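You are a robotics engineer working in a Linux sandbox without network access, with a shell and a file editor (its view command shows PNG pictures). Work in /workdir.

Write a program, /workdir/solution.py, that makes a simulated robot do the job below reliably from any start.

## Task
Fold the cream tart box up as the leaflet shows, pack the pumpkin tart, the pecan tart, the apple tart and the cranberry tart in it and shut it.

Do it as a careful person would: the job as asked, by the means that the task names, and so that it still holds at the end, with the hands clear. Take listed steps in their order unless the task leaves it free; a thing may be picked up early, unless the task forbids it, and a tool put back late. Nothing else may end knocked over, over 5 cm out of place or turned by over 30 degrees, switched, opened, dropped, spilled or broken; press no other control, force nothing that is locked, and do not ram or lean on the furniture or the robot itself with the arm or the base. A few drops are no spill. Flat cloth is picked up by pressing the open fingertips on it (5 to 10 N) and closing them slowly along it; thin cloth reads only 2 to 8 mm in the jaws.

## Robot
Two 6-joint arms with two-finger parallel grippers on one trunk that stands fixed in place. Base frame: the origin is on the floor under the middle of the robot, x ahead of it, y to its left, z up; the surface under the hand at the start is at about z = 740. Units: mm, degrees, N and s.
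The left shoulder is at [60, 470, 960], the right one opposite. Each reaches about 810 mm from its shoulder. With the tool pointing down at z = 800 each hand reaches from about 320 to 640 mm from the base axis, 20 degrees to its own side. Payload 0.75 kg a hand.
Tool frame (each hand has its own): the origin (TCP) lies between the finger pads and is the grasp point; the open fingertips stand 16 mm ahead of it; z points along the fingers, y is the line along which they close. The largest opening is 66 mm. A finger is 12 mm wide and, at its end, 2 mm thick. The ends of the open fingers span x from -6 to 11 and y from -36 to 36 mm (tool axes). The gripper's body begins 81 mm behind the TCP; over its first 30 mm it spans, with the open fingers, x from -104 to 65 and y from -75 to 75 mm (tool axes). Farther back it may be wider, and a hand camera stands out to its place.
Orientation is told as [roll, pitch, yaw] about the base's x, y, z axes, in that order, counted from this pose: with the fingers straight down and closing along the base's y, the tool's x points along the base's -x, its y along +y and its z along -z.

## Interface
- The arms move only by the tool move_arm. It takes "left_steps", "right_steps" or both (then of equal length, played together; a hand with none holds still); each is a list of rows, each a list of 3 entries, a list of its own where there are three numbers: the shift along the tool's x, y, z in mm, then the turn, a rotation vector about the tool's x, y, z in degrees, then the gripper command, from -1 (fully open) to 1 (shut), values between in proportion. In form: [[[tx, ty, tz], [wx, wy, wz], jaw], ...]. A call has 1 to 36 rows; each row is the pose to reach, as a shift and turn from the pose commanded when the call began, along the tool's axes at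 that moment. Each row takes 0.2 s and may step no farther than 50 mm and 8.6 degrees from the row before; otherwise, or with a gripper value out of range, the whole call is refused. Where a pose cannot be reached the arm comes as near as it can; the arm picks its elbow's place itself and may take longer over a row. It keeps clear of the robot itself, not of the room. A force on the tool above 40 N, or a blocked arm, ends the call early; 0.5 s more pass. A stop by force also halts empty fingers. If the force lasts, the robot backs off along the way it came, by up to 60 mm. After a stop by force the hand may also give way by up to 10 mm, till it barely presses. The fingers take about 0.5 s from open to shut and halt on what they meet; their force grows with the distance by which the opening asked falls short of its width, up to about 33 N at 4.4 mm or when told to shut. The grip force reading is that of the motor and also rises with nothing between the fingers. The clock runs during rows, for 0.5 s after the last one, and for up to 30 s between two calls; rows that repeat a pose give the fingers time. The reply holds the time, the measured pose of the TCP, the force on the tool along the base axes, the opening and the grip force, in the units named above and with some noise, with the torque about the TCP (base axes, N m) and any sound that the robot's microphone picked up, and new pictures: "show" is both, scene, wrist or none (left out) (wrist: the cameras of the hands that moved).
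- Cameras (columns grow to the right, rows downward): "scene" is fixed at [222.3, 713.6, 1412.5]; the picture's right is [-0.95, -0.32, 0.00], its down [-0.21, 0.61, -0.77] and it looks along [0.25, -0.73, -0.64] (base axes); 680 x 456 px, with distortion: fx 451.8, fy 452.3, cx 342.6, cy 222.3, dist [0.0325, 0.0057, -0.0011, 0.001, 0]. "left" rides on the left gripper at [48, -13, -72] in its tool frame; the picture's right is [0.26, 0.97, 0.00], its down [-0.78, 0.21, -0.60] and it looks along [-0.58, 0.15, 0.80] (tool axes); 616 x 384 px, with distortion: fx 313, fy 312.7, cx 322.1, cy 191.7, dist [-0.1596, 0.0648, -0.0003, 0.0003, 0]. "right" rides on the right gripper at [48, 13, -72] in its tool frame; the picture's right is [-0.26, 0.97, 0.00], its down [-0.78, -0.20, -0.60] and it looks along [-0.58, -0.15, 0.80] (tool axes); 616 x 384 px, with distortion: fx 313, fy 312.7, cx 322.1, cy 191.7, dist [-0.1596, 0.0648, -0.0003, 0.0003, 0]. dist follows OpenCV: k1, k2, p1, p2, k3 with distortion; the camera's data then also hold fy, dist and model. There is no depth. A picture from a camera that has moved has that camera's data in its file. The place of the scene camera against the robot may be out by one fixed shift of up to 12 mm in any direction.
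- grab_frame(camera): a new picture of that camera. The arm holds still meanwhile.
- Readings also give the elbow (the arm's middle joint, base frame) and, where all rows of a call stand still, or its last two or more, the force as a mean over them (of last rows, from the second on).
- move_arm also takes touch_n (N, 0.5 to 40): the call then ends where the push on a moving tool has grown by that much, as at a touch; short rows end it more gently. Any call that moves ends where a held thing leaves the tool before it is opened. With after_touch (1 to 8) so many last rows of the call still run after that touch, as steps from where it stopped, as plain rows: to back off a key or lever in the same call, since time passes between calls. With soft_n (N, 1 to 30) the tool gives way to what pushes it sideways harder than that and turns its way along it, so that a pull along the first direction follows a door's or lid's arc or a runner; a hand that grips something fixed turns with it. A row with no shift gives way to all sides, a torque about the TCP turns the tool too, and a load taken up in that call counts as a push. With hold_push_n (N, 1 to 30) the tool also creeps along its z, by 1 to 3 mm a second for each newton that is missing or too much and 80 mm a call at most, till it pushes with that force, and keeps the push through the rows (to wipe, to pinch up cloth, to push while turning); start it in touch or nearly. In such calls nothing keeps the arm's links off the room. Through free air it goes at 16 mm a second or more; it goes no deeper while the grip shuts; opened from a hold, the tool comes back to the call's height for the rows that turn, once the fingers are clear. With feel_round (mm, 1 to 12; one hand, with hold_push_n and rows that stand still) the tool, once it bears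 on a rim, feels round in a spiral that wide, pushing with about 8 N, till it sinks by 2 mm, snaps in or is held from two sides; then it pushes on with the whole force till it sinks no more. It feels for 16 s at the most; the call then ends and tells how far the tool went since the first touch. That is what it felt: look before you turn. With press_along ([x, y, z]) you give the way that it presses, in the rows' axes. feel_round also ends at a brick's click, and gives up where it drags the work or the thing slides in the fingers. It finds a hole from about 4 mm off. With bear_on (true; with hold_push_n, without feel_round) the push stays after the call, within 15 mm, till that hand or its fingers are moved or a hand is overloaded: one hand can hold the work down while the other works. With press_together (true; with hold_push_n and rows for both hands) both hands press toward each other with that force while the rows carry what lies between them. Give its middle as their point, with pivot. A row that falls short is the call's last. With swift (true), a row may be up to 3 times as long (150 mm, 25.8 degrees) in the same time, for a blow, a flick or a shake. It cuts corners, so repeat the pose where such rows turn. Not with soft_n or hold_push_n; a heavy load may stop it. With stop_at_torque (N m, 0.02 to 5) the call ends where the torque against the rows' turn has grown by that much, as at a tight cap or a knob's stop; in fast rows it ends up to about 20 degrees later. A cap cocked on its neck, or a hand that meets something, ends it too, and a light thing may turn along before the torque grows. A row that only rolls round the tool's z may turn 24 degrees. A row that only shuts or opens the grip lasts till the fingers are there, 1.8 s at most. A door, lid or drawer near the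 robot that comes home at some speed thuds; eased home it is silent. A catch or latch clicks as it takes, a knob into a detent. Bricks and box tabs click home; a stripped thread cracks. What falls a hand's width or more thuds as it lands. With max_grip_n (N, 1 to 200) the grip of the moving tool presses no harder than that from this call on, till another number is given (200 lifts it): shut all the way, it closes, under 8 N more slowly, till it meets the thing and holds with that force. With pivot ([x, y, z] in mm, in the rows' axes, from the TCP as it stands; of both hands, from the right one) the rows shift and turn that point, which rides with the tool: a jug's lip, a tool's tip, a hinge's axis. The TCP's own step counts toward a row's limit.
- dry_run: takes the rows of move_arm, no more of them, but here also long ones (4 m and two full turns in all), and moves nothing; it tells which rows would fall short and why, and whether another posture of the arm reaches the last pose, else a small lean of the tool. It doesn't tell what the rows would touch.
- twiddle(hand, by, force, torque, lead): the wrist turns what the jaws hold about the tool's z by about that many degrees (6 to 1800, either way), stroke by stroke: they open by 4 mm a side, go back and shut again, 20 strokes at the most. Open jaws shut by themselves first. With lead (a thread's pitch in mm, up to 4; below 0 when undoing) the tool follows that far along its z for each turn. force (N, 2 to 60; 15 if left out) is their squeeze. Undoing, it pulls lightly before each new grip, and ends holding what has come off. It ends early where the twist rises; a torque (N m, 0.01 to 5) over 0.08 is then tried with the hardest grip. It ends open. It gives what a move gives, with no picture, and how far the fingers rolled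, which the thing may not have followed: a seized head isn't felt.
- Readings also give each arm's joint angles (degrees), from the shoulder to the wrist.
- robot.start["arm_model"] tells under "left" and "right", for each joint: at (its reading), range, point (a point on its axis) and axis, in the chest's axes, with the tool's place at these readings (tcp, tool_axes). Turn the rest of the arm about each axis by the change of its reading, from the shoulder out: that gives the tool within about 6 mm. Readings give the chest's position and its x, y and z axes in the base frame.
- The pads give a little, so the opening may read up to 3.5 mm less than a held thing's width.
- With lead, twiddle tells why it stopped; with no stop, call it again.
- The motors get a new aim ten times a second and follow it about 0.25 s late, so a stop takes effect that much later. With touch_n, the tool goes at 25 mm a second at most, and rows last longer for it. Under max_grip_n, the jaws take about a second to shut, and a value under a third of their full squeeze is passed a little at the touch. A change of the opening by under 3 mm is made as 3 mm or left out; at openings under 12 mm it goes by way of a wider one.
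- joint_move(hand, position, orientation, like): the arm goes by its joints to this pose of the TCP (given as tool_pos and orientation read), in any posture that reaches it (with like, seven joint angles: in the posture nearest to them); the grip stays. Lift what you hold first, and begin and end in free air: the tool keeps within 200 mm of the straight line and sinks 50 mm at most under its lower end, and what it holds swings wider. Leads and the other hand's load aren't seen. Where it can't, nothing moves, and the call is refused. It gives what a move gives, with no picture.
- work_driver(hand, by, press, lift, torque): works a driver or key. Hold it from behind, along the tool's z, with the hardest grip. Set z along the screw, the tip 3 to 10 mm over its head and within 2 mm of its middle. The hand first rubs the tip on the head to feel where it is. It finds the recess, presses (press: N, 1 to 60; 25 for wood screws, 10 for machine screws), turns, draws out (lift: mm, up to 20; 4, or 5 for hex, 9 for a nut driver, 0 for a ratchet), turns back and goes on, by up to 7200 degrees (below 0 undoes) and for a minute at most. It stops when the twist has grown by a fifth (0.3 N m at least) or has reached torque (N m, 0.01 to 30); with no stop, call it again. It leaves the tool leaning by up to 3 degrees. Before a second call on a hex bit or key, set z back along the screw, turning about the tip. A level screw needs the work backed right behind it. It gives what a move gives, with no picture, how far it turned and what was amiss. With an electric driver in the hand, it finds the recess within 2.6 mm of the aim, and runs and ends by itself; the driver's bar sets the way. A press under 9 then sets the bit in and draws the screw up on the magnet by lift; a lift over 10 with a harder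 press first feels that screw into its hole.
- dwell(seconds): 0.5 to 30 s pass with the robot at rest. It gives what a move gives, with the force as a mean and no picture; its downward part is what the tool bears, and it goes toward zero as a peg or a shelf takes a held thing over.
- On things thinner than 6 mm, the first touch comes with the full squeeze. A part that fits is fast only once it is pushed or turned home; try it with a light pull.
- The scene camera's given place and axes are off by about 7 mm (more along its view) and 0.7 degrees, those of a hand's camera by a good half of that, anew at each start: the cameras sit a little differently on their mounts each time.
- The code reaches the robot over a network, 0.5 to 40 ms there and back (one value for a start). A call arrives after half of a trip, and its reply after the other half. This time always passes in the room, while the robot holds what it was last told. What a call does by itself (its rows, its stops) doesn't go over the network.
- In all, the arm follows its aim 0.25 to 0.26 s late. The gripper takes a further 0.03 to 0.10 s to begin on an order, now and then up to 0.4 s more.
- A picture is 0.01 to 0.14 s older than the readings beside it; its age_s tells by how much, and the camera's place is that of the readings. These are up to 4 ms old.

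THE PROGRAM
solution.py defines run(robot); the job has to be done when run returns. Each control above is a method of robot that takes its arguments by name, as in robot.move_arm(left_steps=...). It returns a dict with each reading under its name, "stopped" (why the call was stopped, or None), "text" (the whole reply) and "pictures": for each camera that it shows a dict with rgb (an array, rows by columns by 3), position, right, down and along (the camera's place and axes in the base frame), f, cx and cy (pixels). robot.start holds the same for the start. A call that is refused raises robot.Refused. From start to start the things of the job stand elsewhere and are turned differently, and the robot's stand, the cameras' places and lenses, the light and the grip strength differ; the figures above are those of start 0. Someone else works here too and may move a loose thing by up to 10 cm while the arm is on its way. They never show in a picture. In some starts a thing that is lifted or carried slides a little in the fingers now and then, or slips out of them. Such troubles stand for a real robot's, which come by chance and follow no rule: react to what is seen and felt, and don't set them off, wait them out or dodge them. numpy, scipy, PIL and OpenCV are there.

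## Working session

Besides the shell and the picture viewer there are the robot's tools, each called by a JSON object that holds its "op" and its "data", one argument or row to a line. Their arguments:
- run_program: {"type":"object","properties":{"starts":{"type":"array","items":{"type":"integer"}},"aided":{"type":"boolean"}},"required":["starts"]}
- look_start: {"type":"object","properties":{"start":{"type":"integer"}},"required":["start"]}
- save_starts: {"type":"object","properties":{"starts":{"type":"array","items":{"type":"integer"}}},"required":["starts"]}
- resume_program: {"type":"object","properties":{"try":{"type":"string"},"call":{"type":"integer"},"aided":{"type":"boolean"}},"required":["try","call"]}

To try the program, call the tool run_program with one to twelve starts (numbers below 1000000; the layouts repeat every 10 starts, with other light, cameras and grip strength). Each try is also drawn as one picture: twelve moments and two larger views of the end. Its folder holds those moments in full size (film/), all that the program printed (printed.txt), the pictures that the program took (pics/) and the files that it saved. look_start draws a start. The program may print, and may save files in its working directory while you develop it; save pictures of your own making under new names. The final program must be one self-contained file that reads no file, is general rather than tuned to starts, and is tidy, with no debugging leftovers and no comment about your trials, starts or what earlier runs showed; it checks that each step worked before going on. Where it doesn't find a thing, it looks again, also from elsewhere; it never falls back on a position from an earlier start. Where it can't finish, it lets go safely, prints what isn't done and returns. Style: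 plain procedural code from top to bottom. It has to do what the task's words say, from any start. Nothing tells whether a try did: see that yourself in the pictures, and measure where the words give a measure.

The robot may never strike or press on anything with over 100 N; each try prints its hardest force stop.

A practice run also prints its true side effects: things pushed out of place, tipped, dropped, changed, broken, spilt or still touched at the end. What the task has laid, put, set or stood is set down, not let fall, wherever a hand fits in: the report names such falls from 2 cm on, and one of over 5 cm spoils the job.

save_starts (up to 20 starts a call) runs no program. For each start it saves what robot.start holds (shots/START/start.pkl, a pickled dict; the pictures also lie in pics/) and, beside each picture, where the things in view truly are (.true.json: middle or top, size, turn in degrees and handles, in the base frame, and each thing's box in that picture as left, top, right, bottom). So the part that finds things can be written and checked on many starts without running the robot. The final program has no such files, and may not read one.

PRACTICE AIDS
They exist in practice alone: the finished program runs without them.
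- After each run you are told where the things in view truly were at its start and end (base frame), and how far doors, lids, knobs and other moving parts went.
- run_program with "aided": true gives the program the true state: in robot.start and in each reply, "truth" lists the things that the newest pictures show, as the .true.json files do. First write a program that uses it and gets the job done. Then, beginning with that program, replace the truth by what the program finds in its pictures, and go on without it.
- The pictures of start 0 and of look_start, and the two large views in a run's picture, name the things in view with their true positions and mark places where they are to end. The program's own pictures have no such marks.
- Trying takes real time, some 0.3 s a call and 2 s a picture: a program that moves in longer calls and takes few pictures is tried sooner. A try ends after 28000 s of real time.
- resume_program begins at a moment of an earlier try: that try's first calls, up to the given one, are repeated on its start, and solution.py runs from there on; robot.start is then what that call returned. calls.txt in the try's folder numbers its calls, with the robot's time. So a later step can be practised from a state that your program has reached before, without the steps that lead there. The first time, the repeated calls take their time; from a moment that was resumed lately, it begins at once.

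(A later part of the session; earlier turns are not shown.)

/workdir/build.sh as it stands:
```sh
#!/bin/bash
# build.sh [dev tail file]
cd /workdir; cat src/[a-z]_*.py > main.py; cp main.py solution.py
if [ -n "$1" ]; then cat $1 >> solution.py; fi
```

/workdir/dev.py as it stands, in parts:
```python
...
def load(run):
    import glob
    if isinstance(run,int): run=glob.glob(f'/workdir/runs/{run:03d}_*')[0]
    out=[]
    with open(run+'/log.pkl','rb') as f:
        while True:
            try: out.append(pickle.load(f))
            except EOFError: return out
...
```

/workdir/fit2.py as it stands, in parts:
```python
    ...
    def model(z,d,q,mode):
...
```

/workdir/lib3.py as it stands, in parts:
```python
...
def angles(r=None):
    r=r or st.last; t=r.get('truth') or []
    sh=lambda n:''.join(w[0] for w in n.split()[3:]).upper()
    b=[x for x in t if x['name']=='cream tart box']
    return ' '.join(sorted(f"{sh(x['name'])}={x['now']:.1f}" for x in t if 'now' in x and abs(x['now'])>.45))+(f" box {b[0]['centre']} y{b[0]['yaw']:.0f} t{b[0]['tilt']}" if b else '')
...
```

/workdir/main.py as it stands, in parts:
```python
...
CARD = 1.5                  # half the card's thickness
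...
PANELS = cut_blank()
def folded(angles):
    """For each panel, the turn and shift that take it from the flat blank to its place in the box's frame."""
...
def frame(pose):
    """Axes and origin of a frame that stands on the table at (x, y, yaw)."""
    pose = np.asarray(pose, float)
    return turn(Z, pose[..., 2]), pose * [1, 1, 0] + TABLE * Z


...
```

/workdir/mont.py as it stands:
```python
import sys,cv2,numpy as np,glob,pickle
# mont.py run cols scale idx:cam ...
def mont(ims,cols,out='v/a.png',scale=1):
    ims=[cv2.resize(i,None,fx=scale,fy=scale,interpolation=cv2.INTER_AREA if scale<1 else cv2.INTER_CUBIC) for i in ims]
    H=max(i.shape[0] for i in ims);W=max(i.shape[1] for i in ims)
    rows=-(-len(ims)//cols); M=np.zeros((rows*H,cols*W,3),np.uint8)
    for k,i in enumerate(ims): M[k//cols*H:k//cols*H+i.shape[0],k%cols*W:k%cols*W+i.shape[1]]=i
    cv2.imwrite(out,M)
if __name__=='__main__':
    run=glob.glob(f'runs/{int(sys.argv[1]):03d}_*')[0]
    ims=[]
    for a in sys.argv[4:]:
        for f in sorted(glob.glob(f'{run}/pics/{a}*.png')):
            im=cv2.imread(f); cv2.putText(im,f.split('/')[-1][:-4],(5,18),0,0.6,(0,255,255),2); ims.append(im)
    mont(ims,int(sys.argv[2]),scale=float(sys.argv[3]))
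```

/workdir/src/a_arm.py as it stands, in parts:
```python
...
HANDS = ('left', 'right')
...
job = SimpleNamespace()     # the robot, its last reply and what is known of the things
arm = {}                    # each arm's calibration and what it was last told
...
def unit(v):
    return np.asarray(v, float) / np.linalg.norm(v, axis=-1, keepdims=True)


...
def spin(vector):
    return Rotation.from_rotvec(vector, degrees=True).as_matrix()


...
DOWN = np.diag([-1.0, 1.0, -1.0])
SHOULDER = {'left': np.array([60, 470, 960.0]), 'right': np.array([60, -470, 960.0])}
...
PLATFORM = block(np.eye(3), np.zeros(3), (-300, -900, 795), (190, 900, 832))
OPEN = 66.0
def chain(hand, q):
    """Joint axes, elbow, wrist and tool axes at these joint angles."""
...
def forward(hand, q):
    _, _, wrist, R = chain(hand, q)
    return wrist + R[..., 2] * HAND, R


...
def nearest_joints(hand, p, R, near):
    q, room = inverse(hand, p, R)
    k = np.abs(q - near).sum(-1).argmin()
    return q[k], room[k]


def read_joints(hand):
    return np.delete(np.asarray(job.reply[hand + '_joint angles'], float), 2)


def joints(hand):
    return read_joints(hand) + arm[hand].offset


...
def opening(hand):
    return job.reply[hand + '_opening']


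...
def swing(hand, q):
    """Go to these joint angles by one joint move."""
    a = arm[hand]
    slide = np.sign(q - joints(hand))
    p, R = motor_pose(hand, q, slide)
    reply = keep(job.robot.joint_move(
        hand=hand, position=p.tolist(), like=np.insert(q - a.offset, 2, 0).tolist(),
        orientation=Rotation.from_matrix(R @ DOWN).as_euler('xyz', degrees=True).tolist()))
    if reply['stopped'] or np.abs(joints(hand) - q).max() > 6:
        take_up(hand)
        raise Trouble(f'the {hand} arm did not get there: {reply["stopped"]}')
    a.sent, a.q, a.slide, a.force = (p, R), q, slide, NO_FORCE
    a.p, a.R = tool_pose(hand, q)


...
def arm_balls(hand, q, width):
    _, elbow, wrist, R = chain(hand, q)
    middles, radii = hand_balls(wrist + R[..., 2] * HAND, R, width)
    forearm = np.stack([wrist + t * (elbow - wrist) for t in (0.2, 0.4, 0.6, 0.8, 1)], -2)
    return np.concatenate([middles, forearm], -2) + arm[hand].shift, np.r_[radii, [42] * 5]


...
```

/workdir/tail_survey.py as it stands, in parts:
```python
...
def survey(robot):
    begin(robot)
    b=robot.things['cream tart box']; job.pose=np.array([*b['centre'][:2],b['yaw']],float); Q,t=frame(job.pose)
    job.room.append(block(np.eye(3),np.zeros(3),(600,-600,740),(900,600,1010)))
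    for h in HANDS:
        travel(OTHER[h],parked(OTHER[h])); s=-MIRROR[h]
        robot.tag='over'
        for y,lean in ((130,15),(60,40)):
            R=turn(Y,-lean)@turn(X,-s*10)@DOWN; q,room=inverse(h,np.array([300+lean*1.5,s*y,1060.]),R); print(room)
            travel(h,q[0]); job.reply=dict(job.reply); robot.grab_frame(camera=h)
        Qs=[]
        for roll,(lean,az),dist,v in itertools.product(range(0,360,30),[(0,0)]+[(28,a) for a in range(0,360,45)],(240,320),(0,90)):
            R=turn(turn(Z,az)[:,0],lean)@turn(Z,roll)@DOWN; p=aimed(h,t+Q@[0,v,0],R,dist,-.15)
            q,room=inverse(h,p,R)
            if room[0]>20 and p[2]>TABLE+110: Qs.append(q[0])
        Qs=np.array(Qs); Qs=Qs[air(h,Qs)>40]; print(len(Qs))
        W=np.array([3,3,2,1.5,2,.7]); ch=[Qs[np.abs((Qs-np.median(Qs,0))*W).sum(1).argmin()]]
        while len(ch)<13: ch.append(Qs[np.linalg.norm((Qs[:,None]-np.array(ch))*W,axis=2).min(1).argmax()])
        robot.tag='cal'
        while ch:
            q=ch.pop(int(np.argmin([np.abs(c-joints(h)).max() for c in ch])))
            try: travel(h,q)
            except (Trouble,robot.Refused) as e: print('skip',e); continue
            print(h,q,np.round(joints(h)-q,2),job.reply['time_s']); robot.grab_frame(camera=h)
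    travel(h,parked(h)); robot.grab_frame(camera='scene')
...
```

View /workdir/v/a.png

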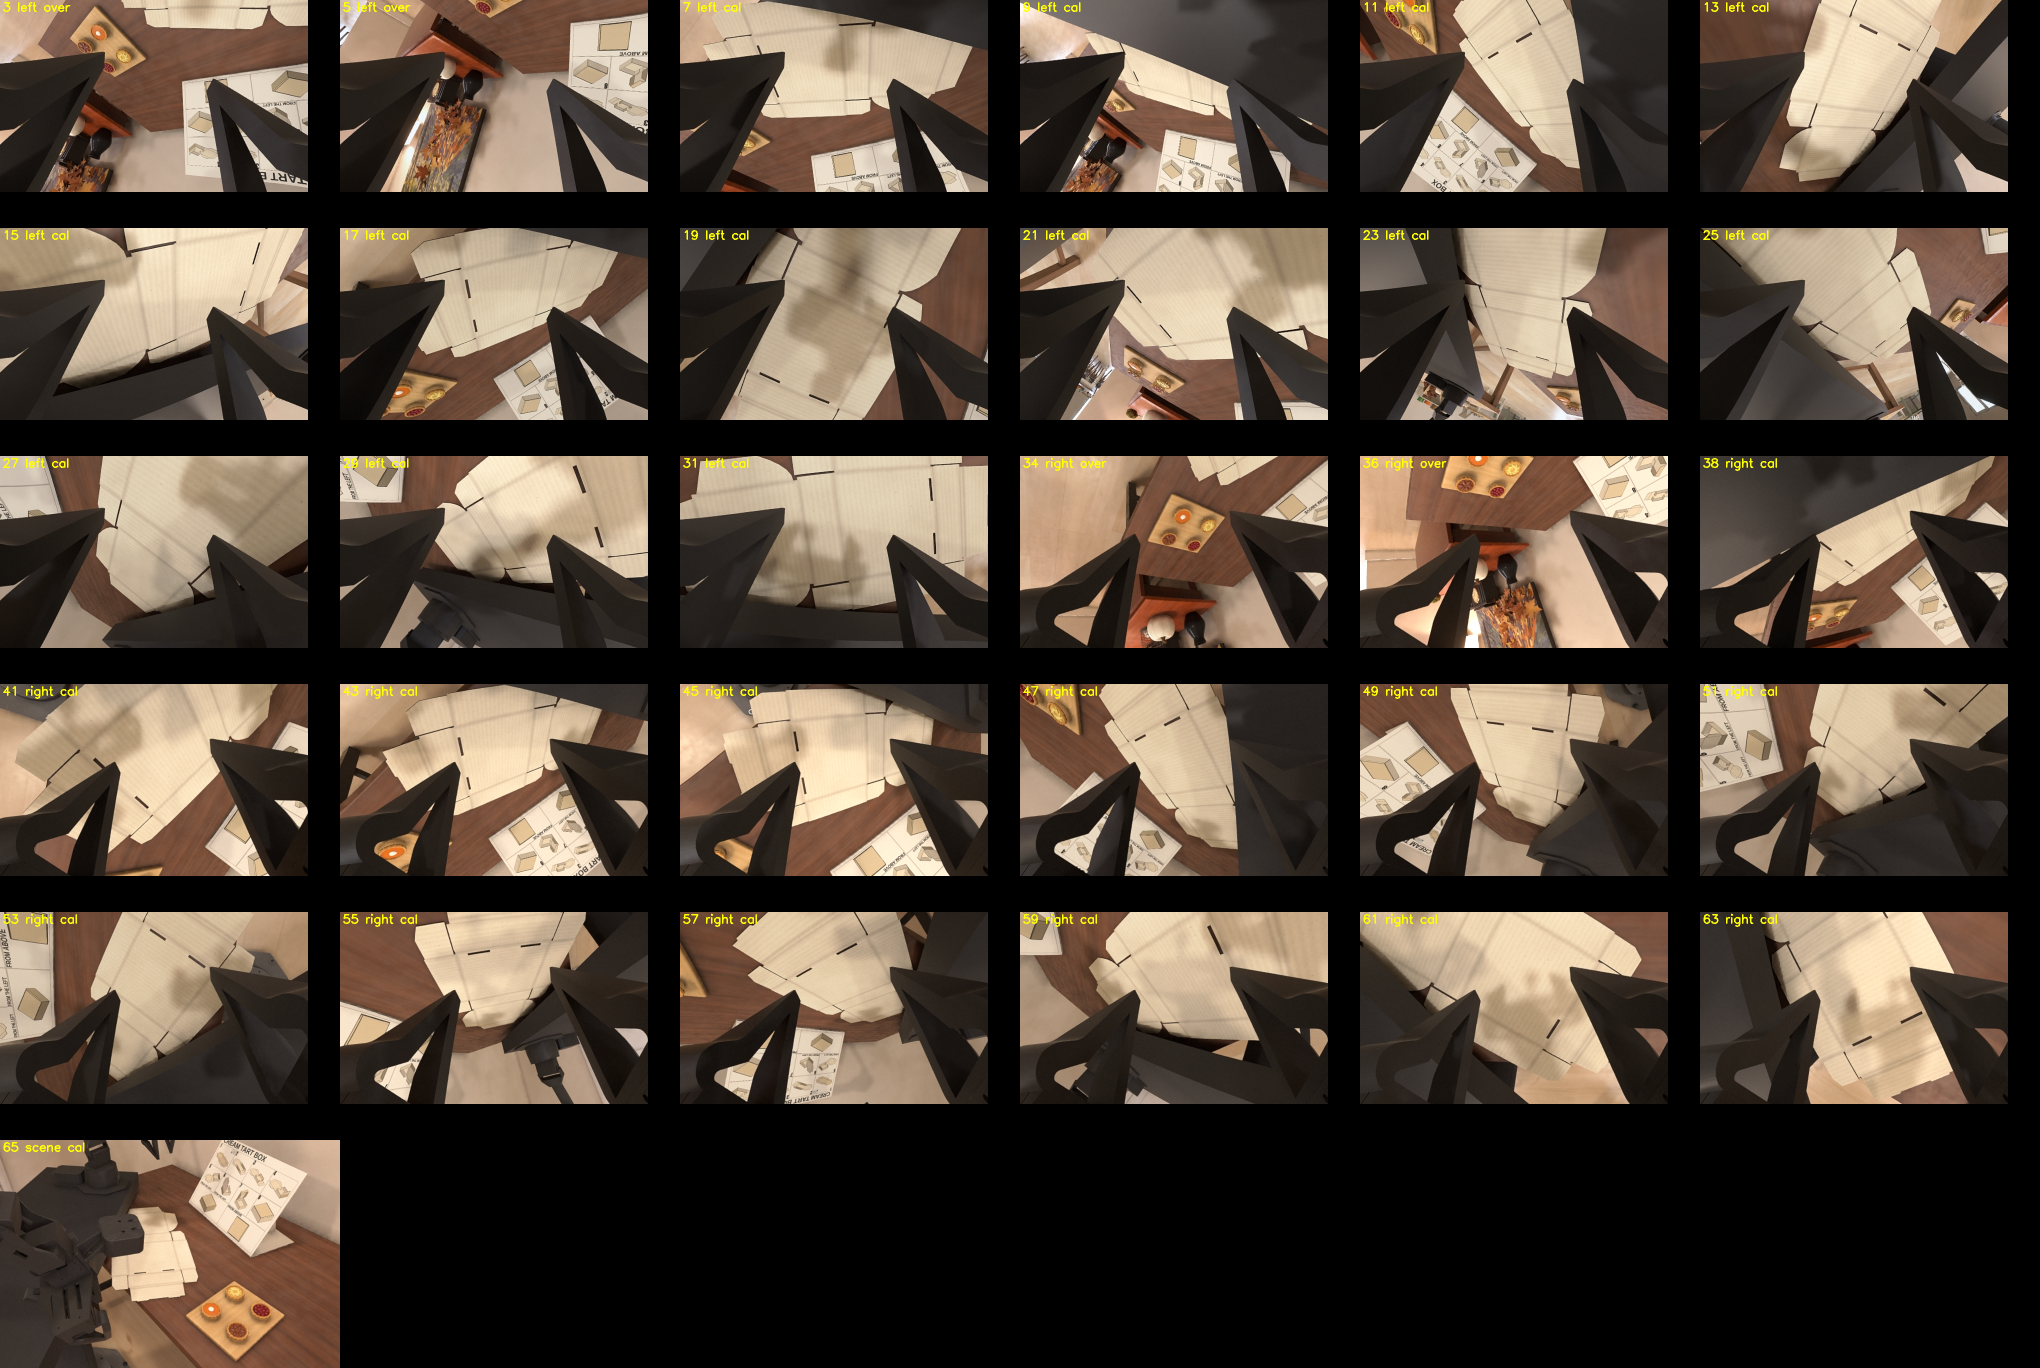

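```bash
cd /workdir; python - <<'E'
import glob,cv2
from mont import mont
fs=[f for f in sorted(glob.glob('runs/0[3-6]*_start0/pics/*.png')) if 'scene' not in f and '000_' not in f]
seen={}
for f in fs: seen.setdefault(f.split('/')[-1],f)
fs=list(seen.values()); print(len(fs))
ims=[]
for f in fs[::max(1,len(fs)//12)][:12]:
    im=cv2.imread(f); cv2.putText(im,f[5:8]+f.split('/')[-1],(5,20),0,.6,(0,255,255),2); ims.append(im)
mont(ims,3,scale=1)
E
```

```text
18
```

View /workdir/v/a.png

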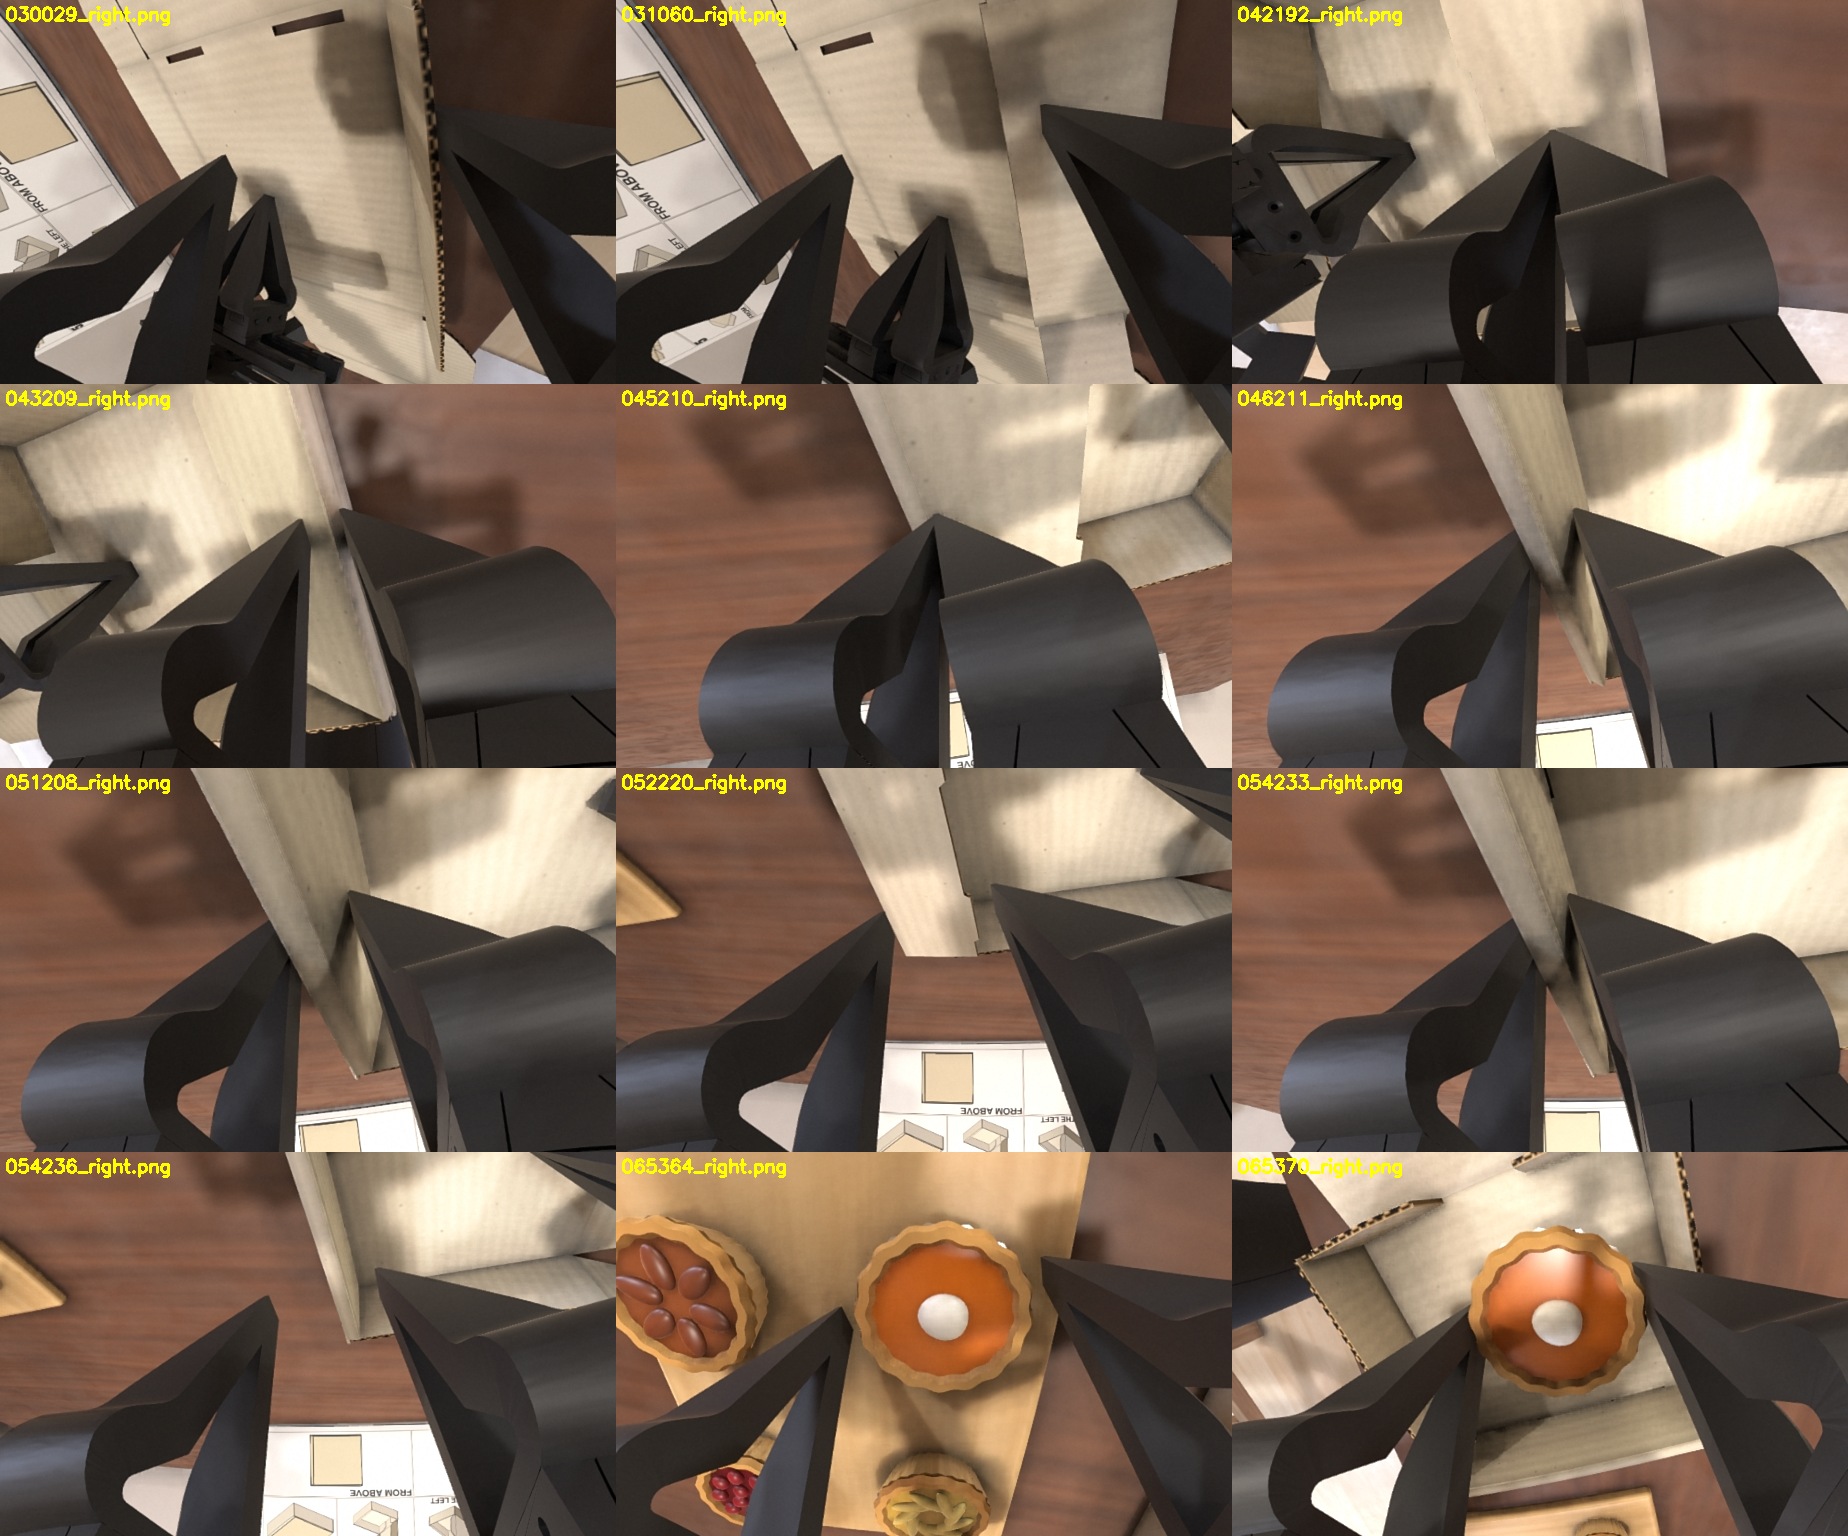

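```bash
cd /workdir; python - <<'E'
import pickle,numpy as np
V,xs,H,SL=pickle.load(open('fit0.pkl','rb')); print(H.round(1).tolist(),SL.round(1).tolist())
E
python - <<'E'
import re
s=open('/workdir/src/a_arm.py').read()
s=s.replace('''def read_joints(hand):
    return np.delete(np.asarray(job.reply[hand + '_joint angles'], float), 2)
''','''def read_joints(hand):
    """The motors' angles; the tool's reading has more digits than theirs, so it is used to refine them."""
    rough = np.delete(np.asarray(job.reply[hand + '_joint angles'], float), 2)
    R = Rotation.from_euler('xyz', job.reply[hand + '_orientation'], degrees=True).as_matrix() @ DOWN
    fine, _ = nearest_joints(hand, job.reply[hand + '_tool_pos'] + arm[hand].shift, R, rough)
    return fine if np.abs(fine - rough).max() < 1 else rough
''')
open('/workdir/src/a_arm.py','w').write(s)
E
cat > src/c_see.py <<'E'


# ---------------------------------------------------------------- pictures

FINGER_OUTLINES = {
    'left': ([(0, 110), (222, 92), (224, 135), (96, 384), (0, 384)], [(414, 180), (434, 148), (616, 262), (616, 384), (450, 384)]),
    'right': ([(0, 272), (222, 147), (243, 176), (200, 384), (0, 384)], [(420, 95), (616, 113), (616, 384), (545, 384), (420, 135)])}


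def make_view(camera, picture):
    """A picture with what is needed to compare it with the model. The jaws are open in all of them."""
    U, _, V = np.linalg.svd(np.column_stack([picture['right'], picture['down'], picture['along']]))
    view = SimpleNamespace(camera=camera, lens=picture, rgb=picture['rgb'].astype(np.float32), slip=np.zeros(6),
                           place=np.array(picture['position'], float), axes=U @ V)
    view.tone = cv2.GaussianBlur(view.rgb[..., 1], (0, 0), 0.7)
    fingers = np.zeros(view.tone.shape, np.uint8)
    for outline in FINGER_OUTLINES.get(camera, ()):
        cv2.fillPoly(fingers, [np.array(outline)], 1)
    view.free = cv2.dilate(fingers, np.ones((17, 17))) == 0
    balls = [arm_balls(hand, joints(hand), opening(hand)) for hand in HANDS if hand != camera]
    view.balls = [np.concatenate(part) for part in zip(*balls)]
    if camera in HANDS:
        view.read = read_joints(camera)
        p, R = forward(camera, view.read)
        view.place, view.axes = (view.place - p) @ R, R.T @ view.axes
    return view


def photo(camera):
    return make_view(camera, job.robot.grab_frame(camera=camera)['pictures'][camera])


# One vector holds all that is fitted: the box's place, its hinges, and for each arm the joints'
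# zero errors, the shoulder's shift and the camera's shift and turn on its mount.
HINGES = list(PANELS)[1:]
POSE, ANGLES = slice(0, 3), slice(3, 3 + len(HINGES))
FIXES = {hand: slice(ANGLES.stop + 15 * k, ANGLES.stop + 15 * (k + 1)) for k, hand in enumerate(HANDS)}


def state():
    pose = np.zeros(3) if job.pose is None else job.pose
    return np.r_[pose, [job.angles[name] for name in HINGES],
                 np.concatenate([np.r_[arm[hand].offset, arm[hand].shift, arm[hand].mount] for hand in HANDS])]


def adopt(x):
    job.pose, job.angles = x[POSE].copy(), dict(zip(HINGES, x[ANGLES]))


def camera_pose(view, x):
    place, axes, fix = view.place, view.axes, view.slip
    if view.camera in HANDS:
        offset, base, mount = np.split(x[FIXES[view.camera]], [6, 9])
        p, R = forward(view.camera, view.read + offset)
        place, axes, fix = p + base + R @ place, R @ axes, fix + mount
    return place + axes @ fix[:3], axes @ spin(fix[3:])


def project(view, camera, points):
    """Pixels of these points; those behind or far beside the camera fall outside the picture."""
    local, lens = (points - camera[0]) @ camera[1], view.lens
    x, y = np.moveaxis(local[..., :2] / np.maximum(local[..., 2:], 1e-3), -1, 0)
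    k1, k2, p1, p2, _ = lens['dist']
    r2 = np.minimum(x * x + y * y, 3)
    radial = 1 + k1 * r2 + k2 * r2 * r2
    return np.stack([lens['f'] * (x * radial + 2 * p1 * x * y + p2 * r2) + lens['cx'],
                     lens['fy'] * (y * radial + 2 * p2 * x * y + p1 * r2) + lens['cy']], -1)


def pick_pixels(image, pixels):
    """The image's values at these pixels, zero outside it."""
    flat = np.clip(pixels, -9, 9999).astype(np.float32).reshape(-1, 2)
    padded = np.concatenate([flat, np.zeros((1024 - len(flat) % 1024, 2), np.float32)]).reshape(-1, 1024, 2)
    values = cv2.remap(image.astype(np.float32, copy=False), padded, None, cv2.INTER_LINEAR)
    return values.reshape(-1, *image.shape[2:])[:len(flat)].reshape(pixels.shape[:-1] + image.shape[2:])


def in_sight(view, camera, points, blocks=()):
    """Whether the points are in the picture and not behind fingers, an arm or one of the blocks."""
    pixels, rays = project(view, camera, points), points - camera[0]
    height, width = view.free.shape
    seen = (pick_pixels(view.free, pixels) > 0.99) & (np.abs(pixels - [width / 2, height / 2]) < [width / 2 - 4, height / 2 - 4]).all(-1)
    middles, radii = view.balls[0] - camera[0], view.balls[1]
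    length2, along = (rays ** 2).sum(-1, keepdims=True), rays @ middles.T
    t = np.clip(along / length2, 0, 1)
    seen &= ((middles ** 2).sum(-1) - 2 * t * along + t * t * length2 > (radii + 6) ** 2).all(-1)
    for R, middle, half in [PLATFORM, *blocks]:
        start, rate = (camera[0] - middle) @ R, rays @ R + 1e-9
        near, far = (-half * np.sign(rate) - start) / rate, (half * np.sign(rate) - start) / rate
        seen &= np.maximum(near.max(-1), 0) > np.minimum(far.min(-1), 1)
    return seen


# ---------------------------------------------------------------- fitting the box's edges

def lay_edges():
    """Points along the cut edges and the creases of the flat blank."""
    rows = []

    def along(k, a, b, crease):
        length = np.linalg.norm(b - a)
        count = int((length - 4) / 4)
        for t in (np.arange(count) + 0.5) / max(count, 1):
            rows.append((k, crease, *(a + (b - a) * (2 + t * (length - 4)) / length), *((b - a) / length)))

    for k, (name, panel) in enumerate(PANELS.items()):
        children = [p for p in PANELS.values() if p.parent == name]
        for a, b in zip(panel.outline, np.roll(panel.outline, -1, 0)):
            def on_hinge(p):
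                return abs((a - p.hinge) @ p.outward) < 0.1 and abs((b - p.hinge) @ p.outward) < 0.1
            if not any(on_hinge(child) for child in children):
                along(k, a, b, on_hinge(panel))
    for x in (-45.5, 45.5):
        slot = np.array([(x - 18.5, -77.6, 0), (x - 18.5, -72.6, 0), (x + 18.5, -72.6, 0), (x + 18.5, -77.6, 0)])
        for a, b in zip(slot, np.roll(slot, -1, 0)):
            along(0, a, b, False)
    rows = np.array(rows)
    rows = rows[(rows[:, 3] > -186) | (np.abs(np.abs(rows[:, 2]) - 44) > 20)]
    return SimpleNamespace(panel=rows[:, 0].astype(int), crease=rows[:, 1] > 0, point=rows[:, 2:5], along=rows[:, 5:])


def lineage(name):
    return [name] + lineage(PANELS[name].parent) if name != 'floor' else []


EDGES = lay_edges()
PARENTS = np.array([list(PANELS).index(panel.parent or 'floor') for panel in PANELS.values()])
CARRIES = np.array([[hinge in lineage(name) for hinge in HINGES] for name in PANELS])


def outline_in(view, x, without=()):
    """The edges that this view should show, each with its pixel and the way from the card across it."""
    camera, (Q, origin) = camera_pose(view, x), frame(x[POSE])
    R, t = (np.array(part) for part in zip(*folded(dict(zip(HINGES, x[ANGLES]))).values()))
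    R, t, k = Q @ R, origin + t @ Q.T, EDGES.panel
    points, along = t[k] + np.einsum('nij,nj->ni', R[k], EDGES.point), np.einsum('nij,nj->ni', R[k], EDGES.along)
    normal, sight = R[k, :, 2], unit(camera[0] - points)
    out, facing = np.cross(along, normal), (normal * sight).sum(1)
    across = unit(np.cross(along, sight)) * np.sign(facing)[:, None]
    fine = np.abs(facing) > 0.15
    fine &= ~EDGES.crease | (facing * (R[PARENTS[k], :, 2] * sight).sum(1) < -0.03)
    fine &= ~CARRIES[k][:, [HINGES.index(name) for name in without]].any(1)
    points = points + CARD * np.where(EDGES.crease[:, None], across, normal * np.sign(facing)[:, None])
    fine &= in_sight(view, camera, points, job.packed)
    k, points, across, out, sight = k[fine], points[fine], across[fine], out[fine], sight[fine]
    hidden, backed = np.zeros((2, len(k)), bool)
    for j, panel in enumerate(PANELS.values()):
        eye, rays = (camera[0] - t[j]) @ R[j], (points + 2 * across - camera[0]) @ R[j]
        reach = -eye[2] / (rays[:, 2] + 1e-9)
        hit = eye + rays * reach[:, None]
        inward = unit(np.cross(Z, np.roll(panel.outline, -1, 0) - panel.outline))
        depth = (hit @ inward.T - (panel.outline * inward).sum(1)).min(1)
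        gap = (1 - reach) * np.linalg.norm(rays, axis=1)
        hidden |= (depth > -1.5) & (gap > 1) & (reach > 0) & (k != j)
        backed |= (depth > 0) & (gap <= 1) & (k != j)
    pixels = project(view, camera, points)
    crisp = ~backed | (~EDGES.crease[fine] & ((out * sight).sum(1) > 0.3))
    edges = dict(panel=k, points=points, pixels=pixels, crisp=crisp, way=unit(project(view, camera, points + 0.1 * across) - pixels))
    tangent = unit(project(view, camera, points + 0.1 * along[fine]) - pixels)
    edges['way'] = unit(edges['way'] - tangent * (edges['way'] * tangent).sum(1, keepdims=True))
    return SimpleNamespace(camera=camera, R=R, t=t, **{name: value[~hidden] for name, value in edges.items()})


def seek_edges(view, edges, radius):
    """How far across each edge the picture steps from light to dark, and how clearly (0 to 1)."""
    s = np.arange(-radius - 1, radius + 1.01, 0.25)
    pixels = edges.pixels[:, None] + edges.way[:, None] * s[:, None]
    side = edges.way[:, None, ::-1] * [1.5, -1.5]
    tone = sum(pick_pixels(view.tone, pixels + k * side) for k in (-1, 0, 1))
    step = (tone[:, :-8] - tone[:, 8:]) / (tone.max(1, keepdims=True) + 30)
    step = np.where(edges.crisp[:, None], step, 2 * np.abs(step)) * (pick_pixels(view.free, pixels)[:, 4:-4] > 0.99)
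    peak = np.zeros_like(step)
    peak[:, 1:-1] = step[:, 1:-1] * (step[:, 1:-1] >= step[:, :-2]) * (step[:, 1:-1] > step[:, 2:])
    best = (np.minimum(peak, 0.2 + 0.3 * peak) * (1 - 0.5 * (s[4:-4] / radius) ** 2)).argmax(1)
    return s[4:-4][best], np.clip((peak[np.arange(len(best)), best] - 0.05) / 0.12, 0, 1)


def pixel_rates(view, x, edges):
    """How the edges' pixels move with each entry of the state and with the view's own slip."""
    P, (place, axes) = edges.points, edges.camera

    def about(axis, point):
        return np.radians(np.cross(axis, P - point))

    moves = np.zeros((len(P), 3, len(x) + 6))
    moves[:, :, :2] = np.eye(3)[:, :2]
    moves[:, :, 2] = about(Z, frame(x[POSE])[1])
    for j, name in enumerate(HINGES):
        R, t, panel = edges.R[j + 1], edges.t[j + 1], PANELS[name]
        moves[:, :, ANGLES.start + j] = about(R @ panel.axis, t + R @ panel.hinge) * CARRIES[edges.panel, j, None]
    moves[:, :, -6:-3] = -axes
    moves[:, :, -3:] = np.stack([-about(axis, place) for axis in axes.T], -1)
    if view.camera in HANDS:
        first, shoulder = FIXES[view.camera].start, SHOULDER[view.camera]
        joint_axes, elbow, wrist, _ = chain(view.camera, view.read + x[first:first + 6])
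        for j, (axis, point) in enumerate(zip(joint_axes, (shoulder, shoulder, elbow, wrist, wrist, wrist))):
            moves[:, :, first + j] = -about(axis, point + x[first + 6:first + 9])
        moves[:, :, first + 6:first + 9] = -np.eye(3)
        moves[:, :, first + 9:first + 15] = moves[:, :, -6:]
    return np.stack([project(view, edges.camera, P + 0.1 * e) - edges.pixels for e in np.eye(3)], -1) * 10 @ moves


SLIP = np.array([0.5, 0.5, 0.5, 0.12, 0.12, 0.12])


def refine(views, x, prior, spread, radii, without=(), slip=SLIP):
    """Pull the model's edges onto those of the pictures; gives the state and how unsure each entry is."""
    n, x = len(x), x.copy()
    weight = 1 / np.maximum(np.r_[spread, np.tile(slip, len(views))], 1e-4) ** 2
    for radius in radii:
        found = []
        for i, view in enumerate(views):
            edges = outline_in(view, x, without)
            offset, clear = seek_edges(view, edges, radius)
            rates = np.einsum('ni,nij->nj', edges.way, pixel_rates(view, x, edges))
            found.append((np.r_[:n, n + 6 * i:n + 6 * i + 6], rates, offset, clear * np.where(edges.crisp, 1, 0.5)))
        away, change = np.r_[x - prior, np.concatenate([view.slip for view in views])], np.zeros(len(weight))
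        for scale in (radius, radius / 2, radius / 4, radius / 4):
            H, g = np.diag(weight), -weight * away
            for columns, rates, offset, clear in found:
                w = clear / (1 + ((offset - rates @ change[columns]) / scale) ** 2) ** 2 / 2
                H[np.ix_(columns, columns)] += (rates.T * w) @ rates
                g[columns] += (rates.T * w) @ offset
            change = np.linalg.solve(H, g)
        x += change[:n]
        for view, step in zip(views, change[n:].reshape(-1, 6)):
            view.slip = view.slip + step
    return x, np.sqrt(np.diag(np.linalg.inv(H))[:n])


def agreement(view, x, without=(), radius=2):
    """For each panel: how many edge points the picture bears out, and how many it should show."""
    edges = outline_in(view, x, without)
    weight = np.where(edges.crisp, 1, 0.4)
    clear = seek_edges(view, edges, radius)[1]
    return np.array([np.bincount(edges.panel, w, len(PANELS)) for w in (clear * weight, weight)])


def merit(views, x, without=(), radius=2):
    return sum(agreement(view, x, without, radius).sum(1) @ [1, -0.4] for view in views)


def slide_outline(view, x, columns, spans, steps, without=()):
    """Try a grid of changes of three entries of the state; gives the few that suit the picture best."""
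    edges = outline_in(view, x, without)
    rates = pixel_rates(view, x, edges)[edges.crisp][::2][:, :, columns]
    pixels, way = edges.pixels[edges.crisp][::2], edges.way[edges.crisp][::2]
    tone = cv2.GaussianBlur(np.log(view.tone + 10), (0, 0), 2)
    slope = np.dstack(np.gradient(tone)[::-1]) * view.free[..., None]
    slope /= np.maximum(np.linalg.norm(slope, axis=2, keepdims=True), 0.06)
    grid = np.array(list(itertools.product(*[np.arange(-a, a + 1e-6, b) for a, b in zip(spans, steps)])))
    slopes = pick_pixels(slope, pixels + np.einsum('nij,gj->gni', rates, grid))
    score, best = (np.maximum(-(slopes * way).sum(-1), 0) ** 3).sum(1), []
    for _ in range(3):
        best.append(grid[score.argmax()])
        score[(np.abs(grid - best[-1]) <= 2.5 * np.array(steps)).all(1)] = -1
    return best
E
cat > off.py <<'E'
import numpy as np, cv2, dev, glob, pickle, time, copy
import main as M
from main import *
from mont import mont
def fresh():
    job.pose=None; job.angles=dict.fromkeys(PANELS,0.); job.room=[PLATFORM]; job.packed=[]; job.holder=None; job.cache={}
    for h in HANDS: arm[h]=SimpleNamespace(offset=np.zeros(6),shift=np.zeros(3),mount=np.zeros(6),width=OPEN)
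def views_of(L,pred=lambda d:True):
    out=[]
    for d in L:
        if 'left_tool_pos' in d['r']: job.reply=d['r']
        for c,p in (d['r'].get('pictures') or {}).items():
            if pred(d): v=make_view(c,p); v.d=d; out.append(v)
    return out
def draw(v,x,without=(),k=1,label=''):
    im=cv2.resize(np.ascontiguousarray(v.rgb[...,::-1]).astype(np.uint8),None,fx=k,fy=k,interpolation=cv2.INTER_CUBIC)
    e=outline_in(v,x,without); o,c=seek_edges(v,e,2)
    for p,cl,cr in zip(e.pixels,c,e.crisp): cv2.circle(im,tuple(np.round(((p+.5)*k-.5)*8).astype(int)),int(8*(1+k/3)),((0,200,0) if cr else (255,128,0)) if cl>.5 else ((0,0,255) if cr else (255,0,255)),-1,cv2.LINE_AA,3)
    cv2.putText(im,f"{v.d['n'] if hasattr(v,'d') else ''} {label}",(5,22),0,.7,(0,255,255),2)
    return im
def truepose(L):
    for d in L:
        for t in d['r'].get('truth') or []:
            if t['name']=='cream tart box': return np.array([*t['centre'][:2],t['yaw']],float)
E
cat > t1.py <<'E'
from off import *
import sys
ARM_SPREAD=np.r_[1,1,1,2,3,5,8,4,4,3,3,3,.4,.4,.4]
out={}
for run in sorted(glob.glob('runs/069*')):
    fresh(); L=dev.load(run); job.pose=truepose(L); V=[v for v in views_of(L,lambda d:d['tag']=='cal') if v.camera!='scene']
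    x0=state(); x=x0.copy(); spread=np.zeros(len(x)); spread[2]=.3; t=time.time(); used=[]
    for h in HANDS:
        spread[FIXES[h]]=ARM_SPREAD; mine=[]
        for v in sorted([v for v in V if v.camera==h],key=lambda v:-len(outline_in(v,x).panel)):
            k=1 if len(mine)<3 else .5; res=[]
            for g in slide_outline(v,x,[-3,-2,-1],np.array([7,7,8])*k,(.7,.7,2)):
                v.slip=np.r_[0,0,0,g]; refine([v],x,x,0*x,(12,8,5,3),slip=[12,12,12,5,5,5]); res.append((merit([v],x),v.slip))
            m,v.slip=max(res,key=lambda r:r[0]); a=agreement(v,x).sum(1)
            if a[0]>.6*a[1] and a[0]>40:
                mine.append(v); x,sd=refine(mine,x,x0,spread,(4,4))
            else: print('  bad',v.d['n'],a)
        used+=mine
    x,sd=refine(used,x,x0,spread,(4,3,3)); print(run,time.time()-t,x[POSE])
    for h in HANDS:
        print(h,np.round(x[FIXES[h]],2).tolist()); S=np.array([v.slip for v in used if v.camera==h]); print('   slip rms',np.round(np.sqrt((S**2).mean(0)),2).tolist(),[int(100*np.divide(*agreement(v,x).sum(1))) for v in used if v.camera==h])
    out[run]=(x,{v.d['n']:v.slip for v in used})
    if run.endswith(sys.argv[1]): mont([draw(v,x) for v in V[::2][:12]],3)
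pickle.dump(out,open('cal.pkl','wb'))
E
./build.sh; python t1.py 5
```

```text
[[0.0, -187.2], [27.0, -187.2], [28.5, -190.2], [60.0, -190.2], [61.5, -187.2], [75.6, -187.2], [78.5, -138.7], [78.5, -132.5], [82.8, -132.5], [82.6, -81.5], [81.5, -78.0], [84.5, -78.0], [84.5, -137.1], [120.2, -137.1], [130.2, -117.2], [130.2, -78.0], [132.1, -78.0], [132.3, 78.0], [130.2, 78.1], [130.4, 117.1], [120.4, 137.2], [84.6, 137.3], [84.5, 77.9], [81.3, 78.0], [81.4, 134.0], [77.7, 134.0], [77.6, 139.5], [85.8, 141.6], [94.9, 147.6], [106.3, 161.2], [119.8, 186.2], [119.9, 262.7], [77.9, 279.4], [77.9, 286.0], [72.5, 285.6], [60.5, 328.9], [-0.0, 328.9]] [[27.0, -76.3], [27.0, -71.9], [64.0, -71.9], [64.0, -76.4]]
runs/069_start1 4.108067274093628 [472.   46.   -2.2]
left [-0.54, 0.44, -0.4, 1.19, -1.04, 1.1, -4.97, 0.81, 0.39, -0.48, 3.42, 1.26, -0.07, 0.02, 0.02]
   slip rms [0.13, 0.1, 0.2, 0.03, 0.03, 0.03] [100, 99, 97, 100, 100, 100, 100, 100, 99, 100, 100, 100, 100]
right [1.22, -0.16, 0.07, -2.68, 1.25, 3.13, 6.93, 1.49, -1.93, 5.37, 0.57, 2.4, -0.34, 0.01, -0.07]
   slip rms [0.17, 0.16, 0.33, 0.03, 0.05, 0.05] [98, 100, 94, 98, 98, 100, 100, 99, 97, 100, 100, 100, 99]
runs/069_start13 4.301528453826904 [424.  103.   24.2]
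left [0.28, 0.16, 0.2, -0.64, 0.83, -0.9, 4.72, 0.12, 0.45, 2.04, -1.66, 0.36, 0.03, 0.33, 0.22]
   slip rms [0.11, 0.15, 0.21, 0.02, 0.04, 0.03] [99, 96, 99, 99, 84, 93, 98, 99, 95, 91, 100, 99, 100]
right [0.57, 0.09, 0.32, -1.94, -3.1, -3.08, -9.56, 2.2, 0.64, 0.39, 1.02, 0.8, 0.3, -0.2, -0.17]
   slip rms [0.15, 0.16, 0.21, 0.04, 0.05, 0.04] [92, 99, 98, 99, 97, 99, 99, 94, 88, 82, 86, 100, 99]
runs/069_start5 3.9933362007141113 [314.  139.   15.1]
left [0.31, 0.42, -0.21, -0.89, -0.45, -0.49, -2.24, -0.61, 0.26, -2.32, -1.5, 1.9, -0.33, 0.43, 0.37]
   slip rms [0.13, 0.18, 0.07, 0.06, 0.04, 0.02] [9, 18, 24, 12, 20, 49, 11, 35, 10, 21, 28, 43, 70]
right [-1.27, -0.06, 0.06, 3.7, -0.6, -1.4, -2.55, -1.51, 0.45, -0.73, -0.6, -6.5, -0.39, -0.13, -0.09]
   slip rms [0.1, 0.09, 0.2, 0.02, 0.04, 0.04] [96, 100, 99, 96, 100, 98, 99, 96, 91, 85, 94, 78, 98]
runs/069_start8 3.735663652420044 [424.  154.   67.2]
left [0.03, 0.1, 0.04, 0.22, 0.16, 0.5, 2.28, 1.6, -0.87, -2.13, -0.45, -0.05, -0.17, 0.01, 0.04]
   slip rms [0.37, 0.35, 0.28, 0.1, 0.11, 0.09] [98, 97, 98, 100, 95, 84, 100, 98, 95, 100, 78, 69, 100]
right [0.02, 0.48, -0.45, -0.53, -1.18, 1.55, -6.43, 1.76, 0.73, 0.85, -0.2, -2.39, -0.27, 0.13, 0.11]
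   slip rms [0.34, 0.32, 0.34, 0.12, 0.1, 0.13] [99, 98, 98, 99, 99, 96, 99, 99, 99, 97, 98, 100, 76]
```

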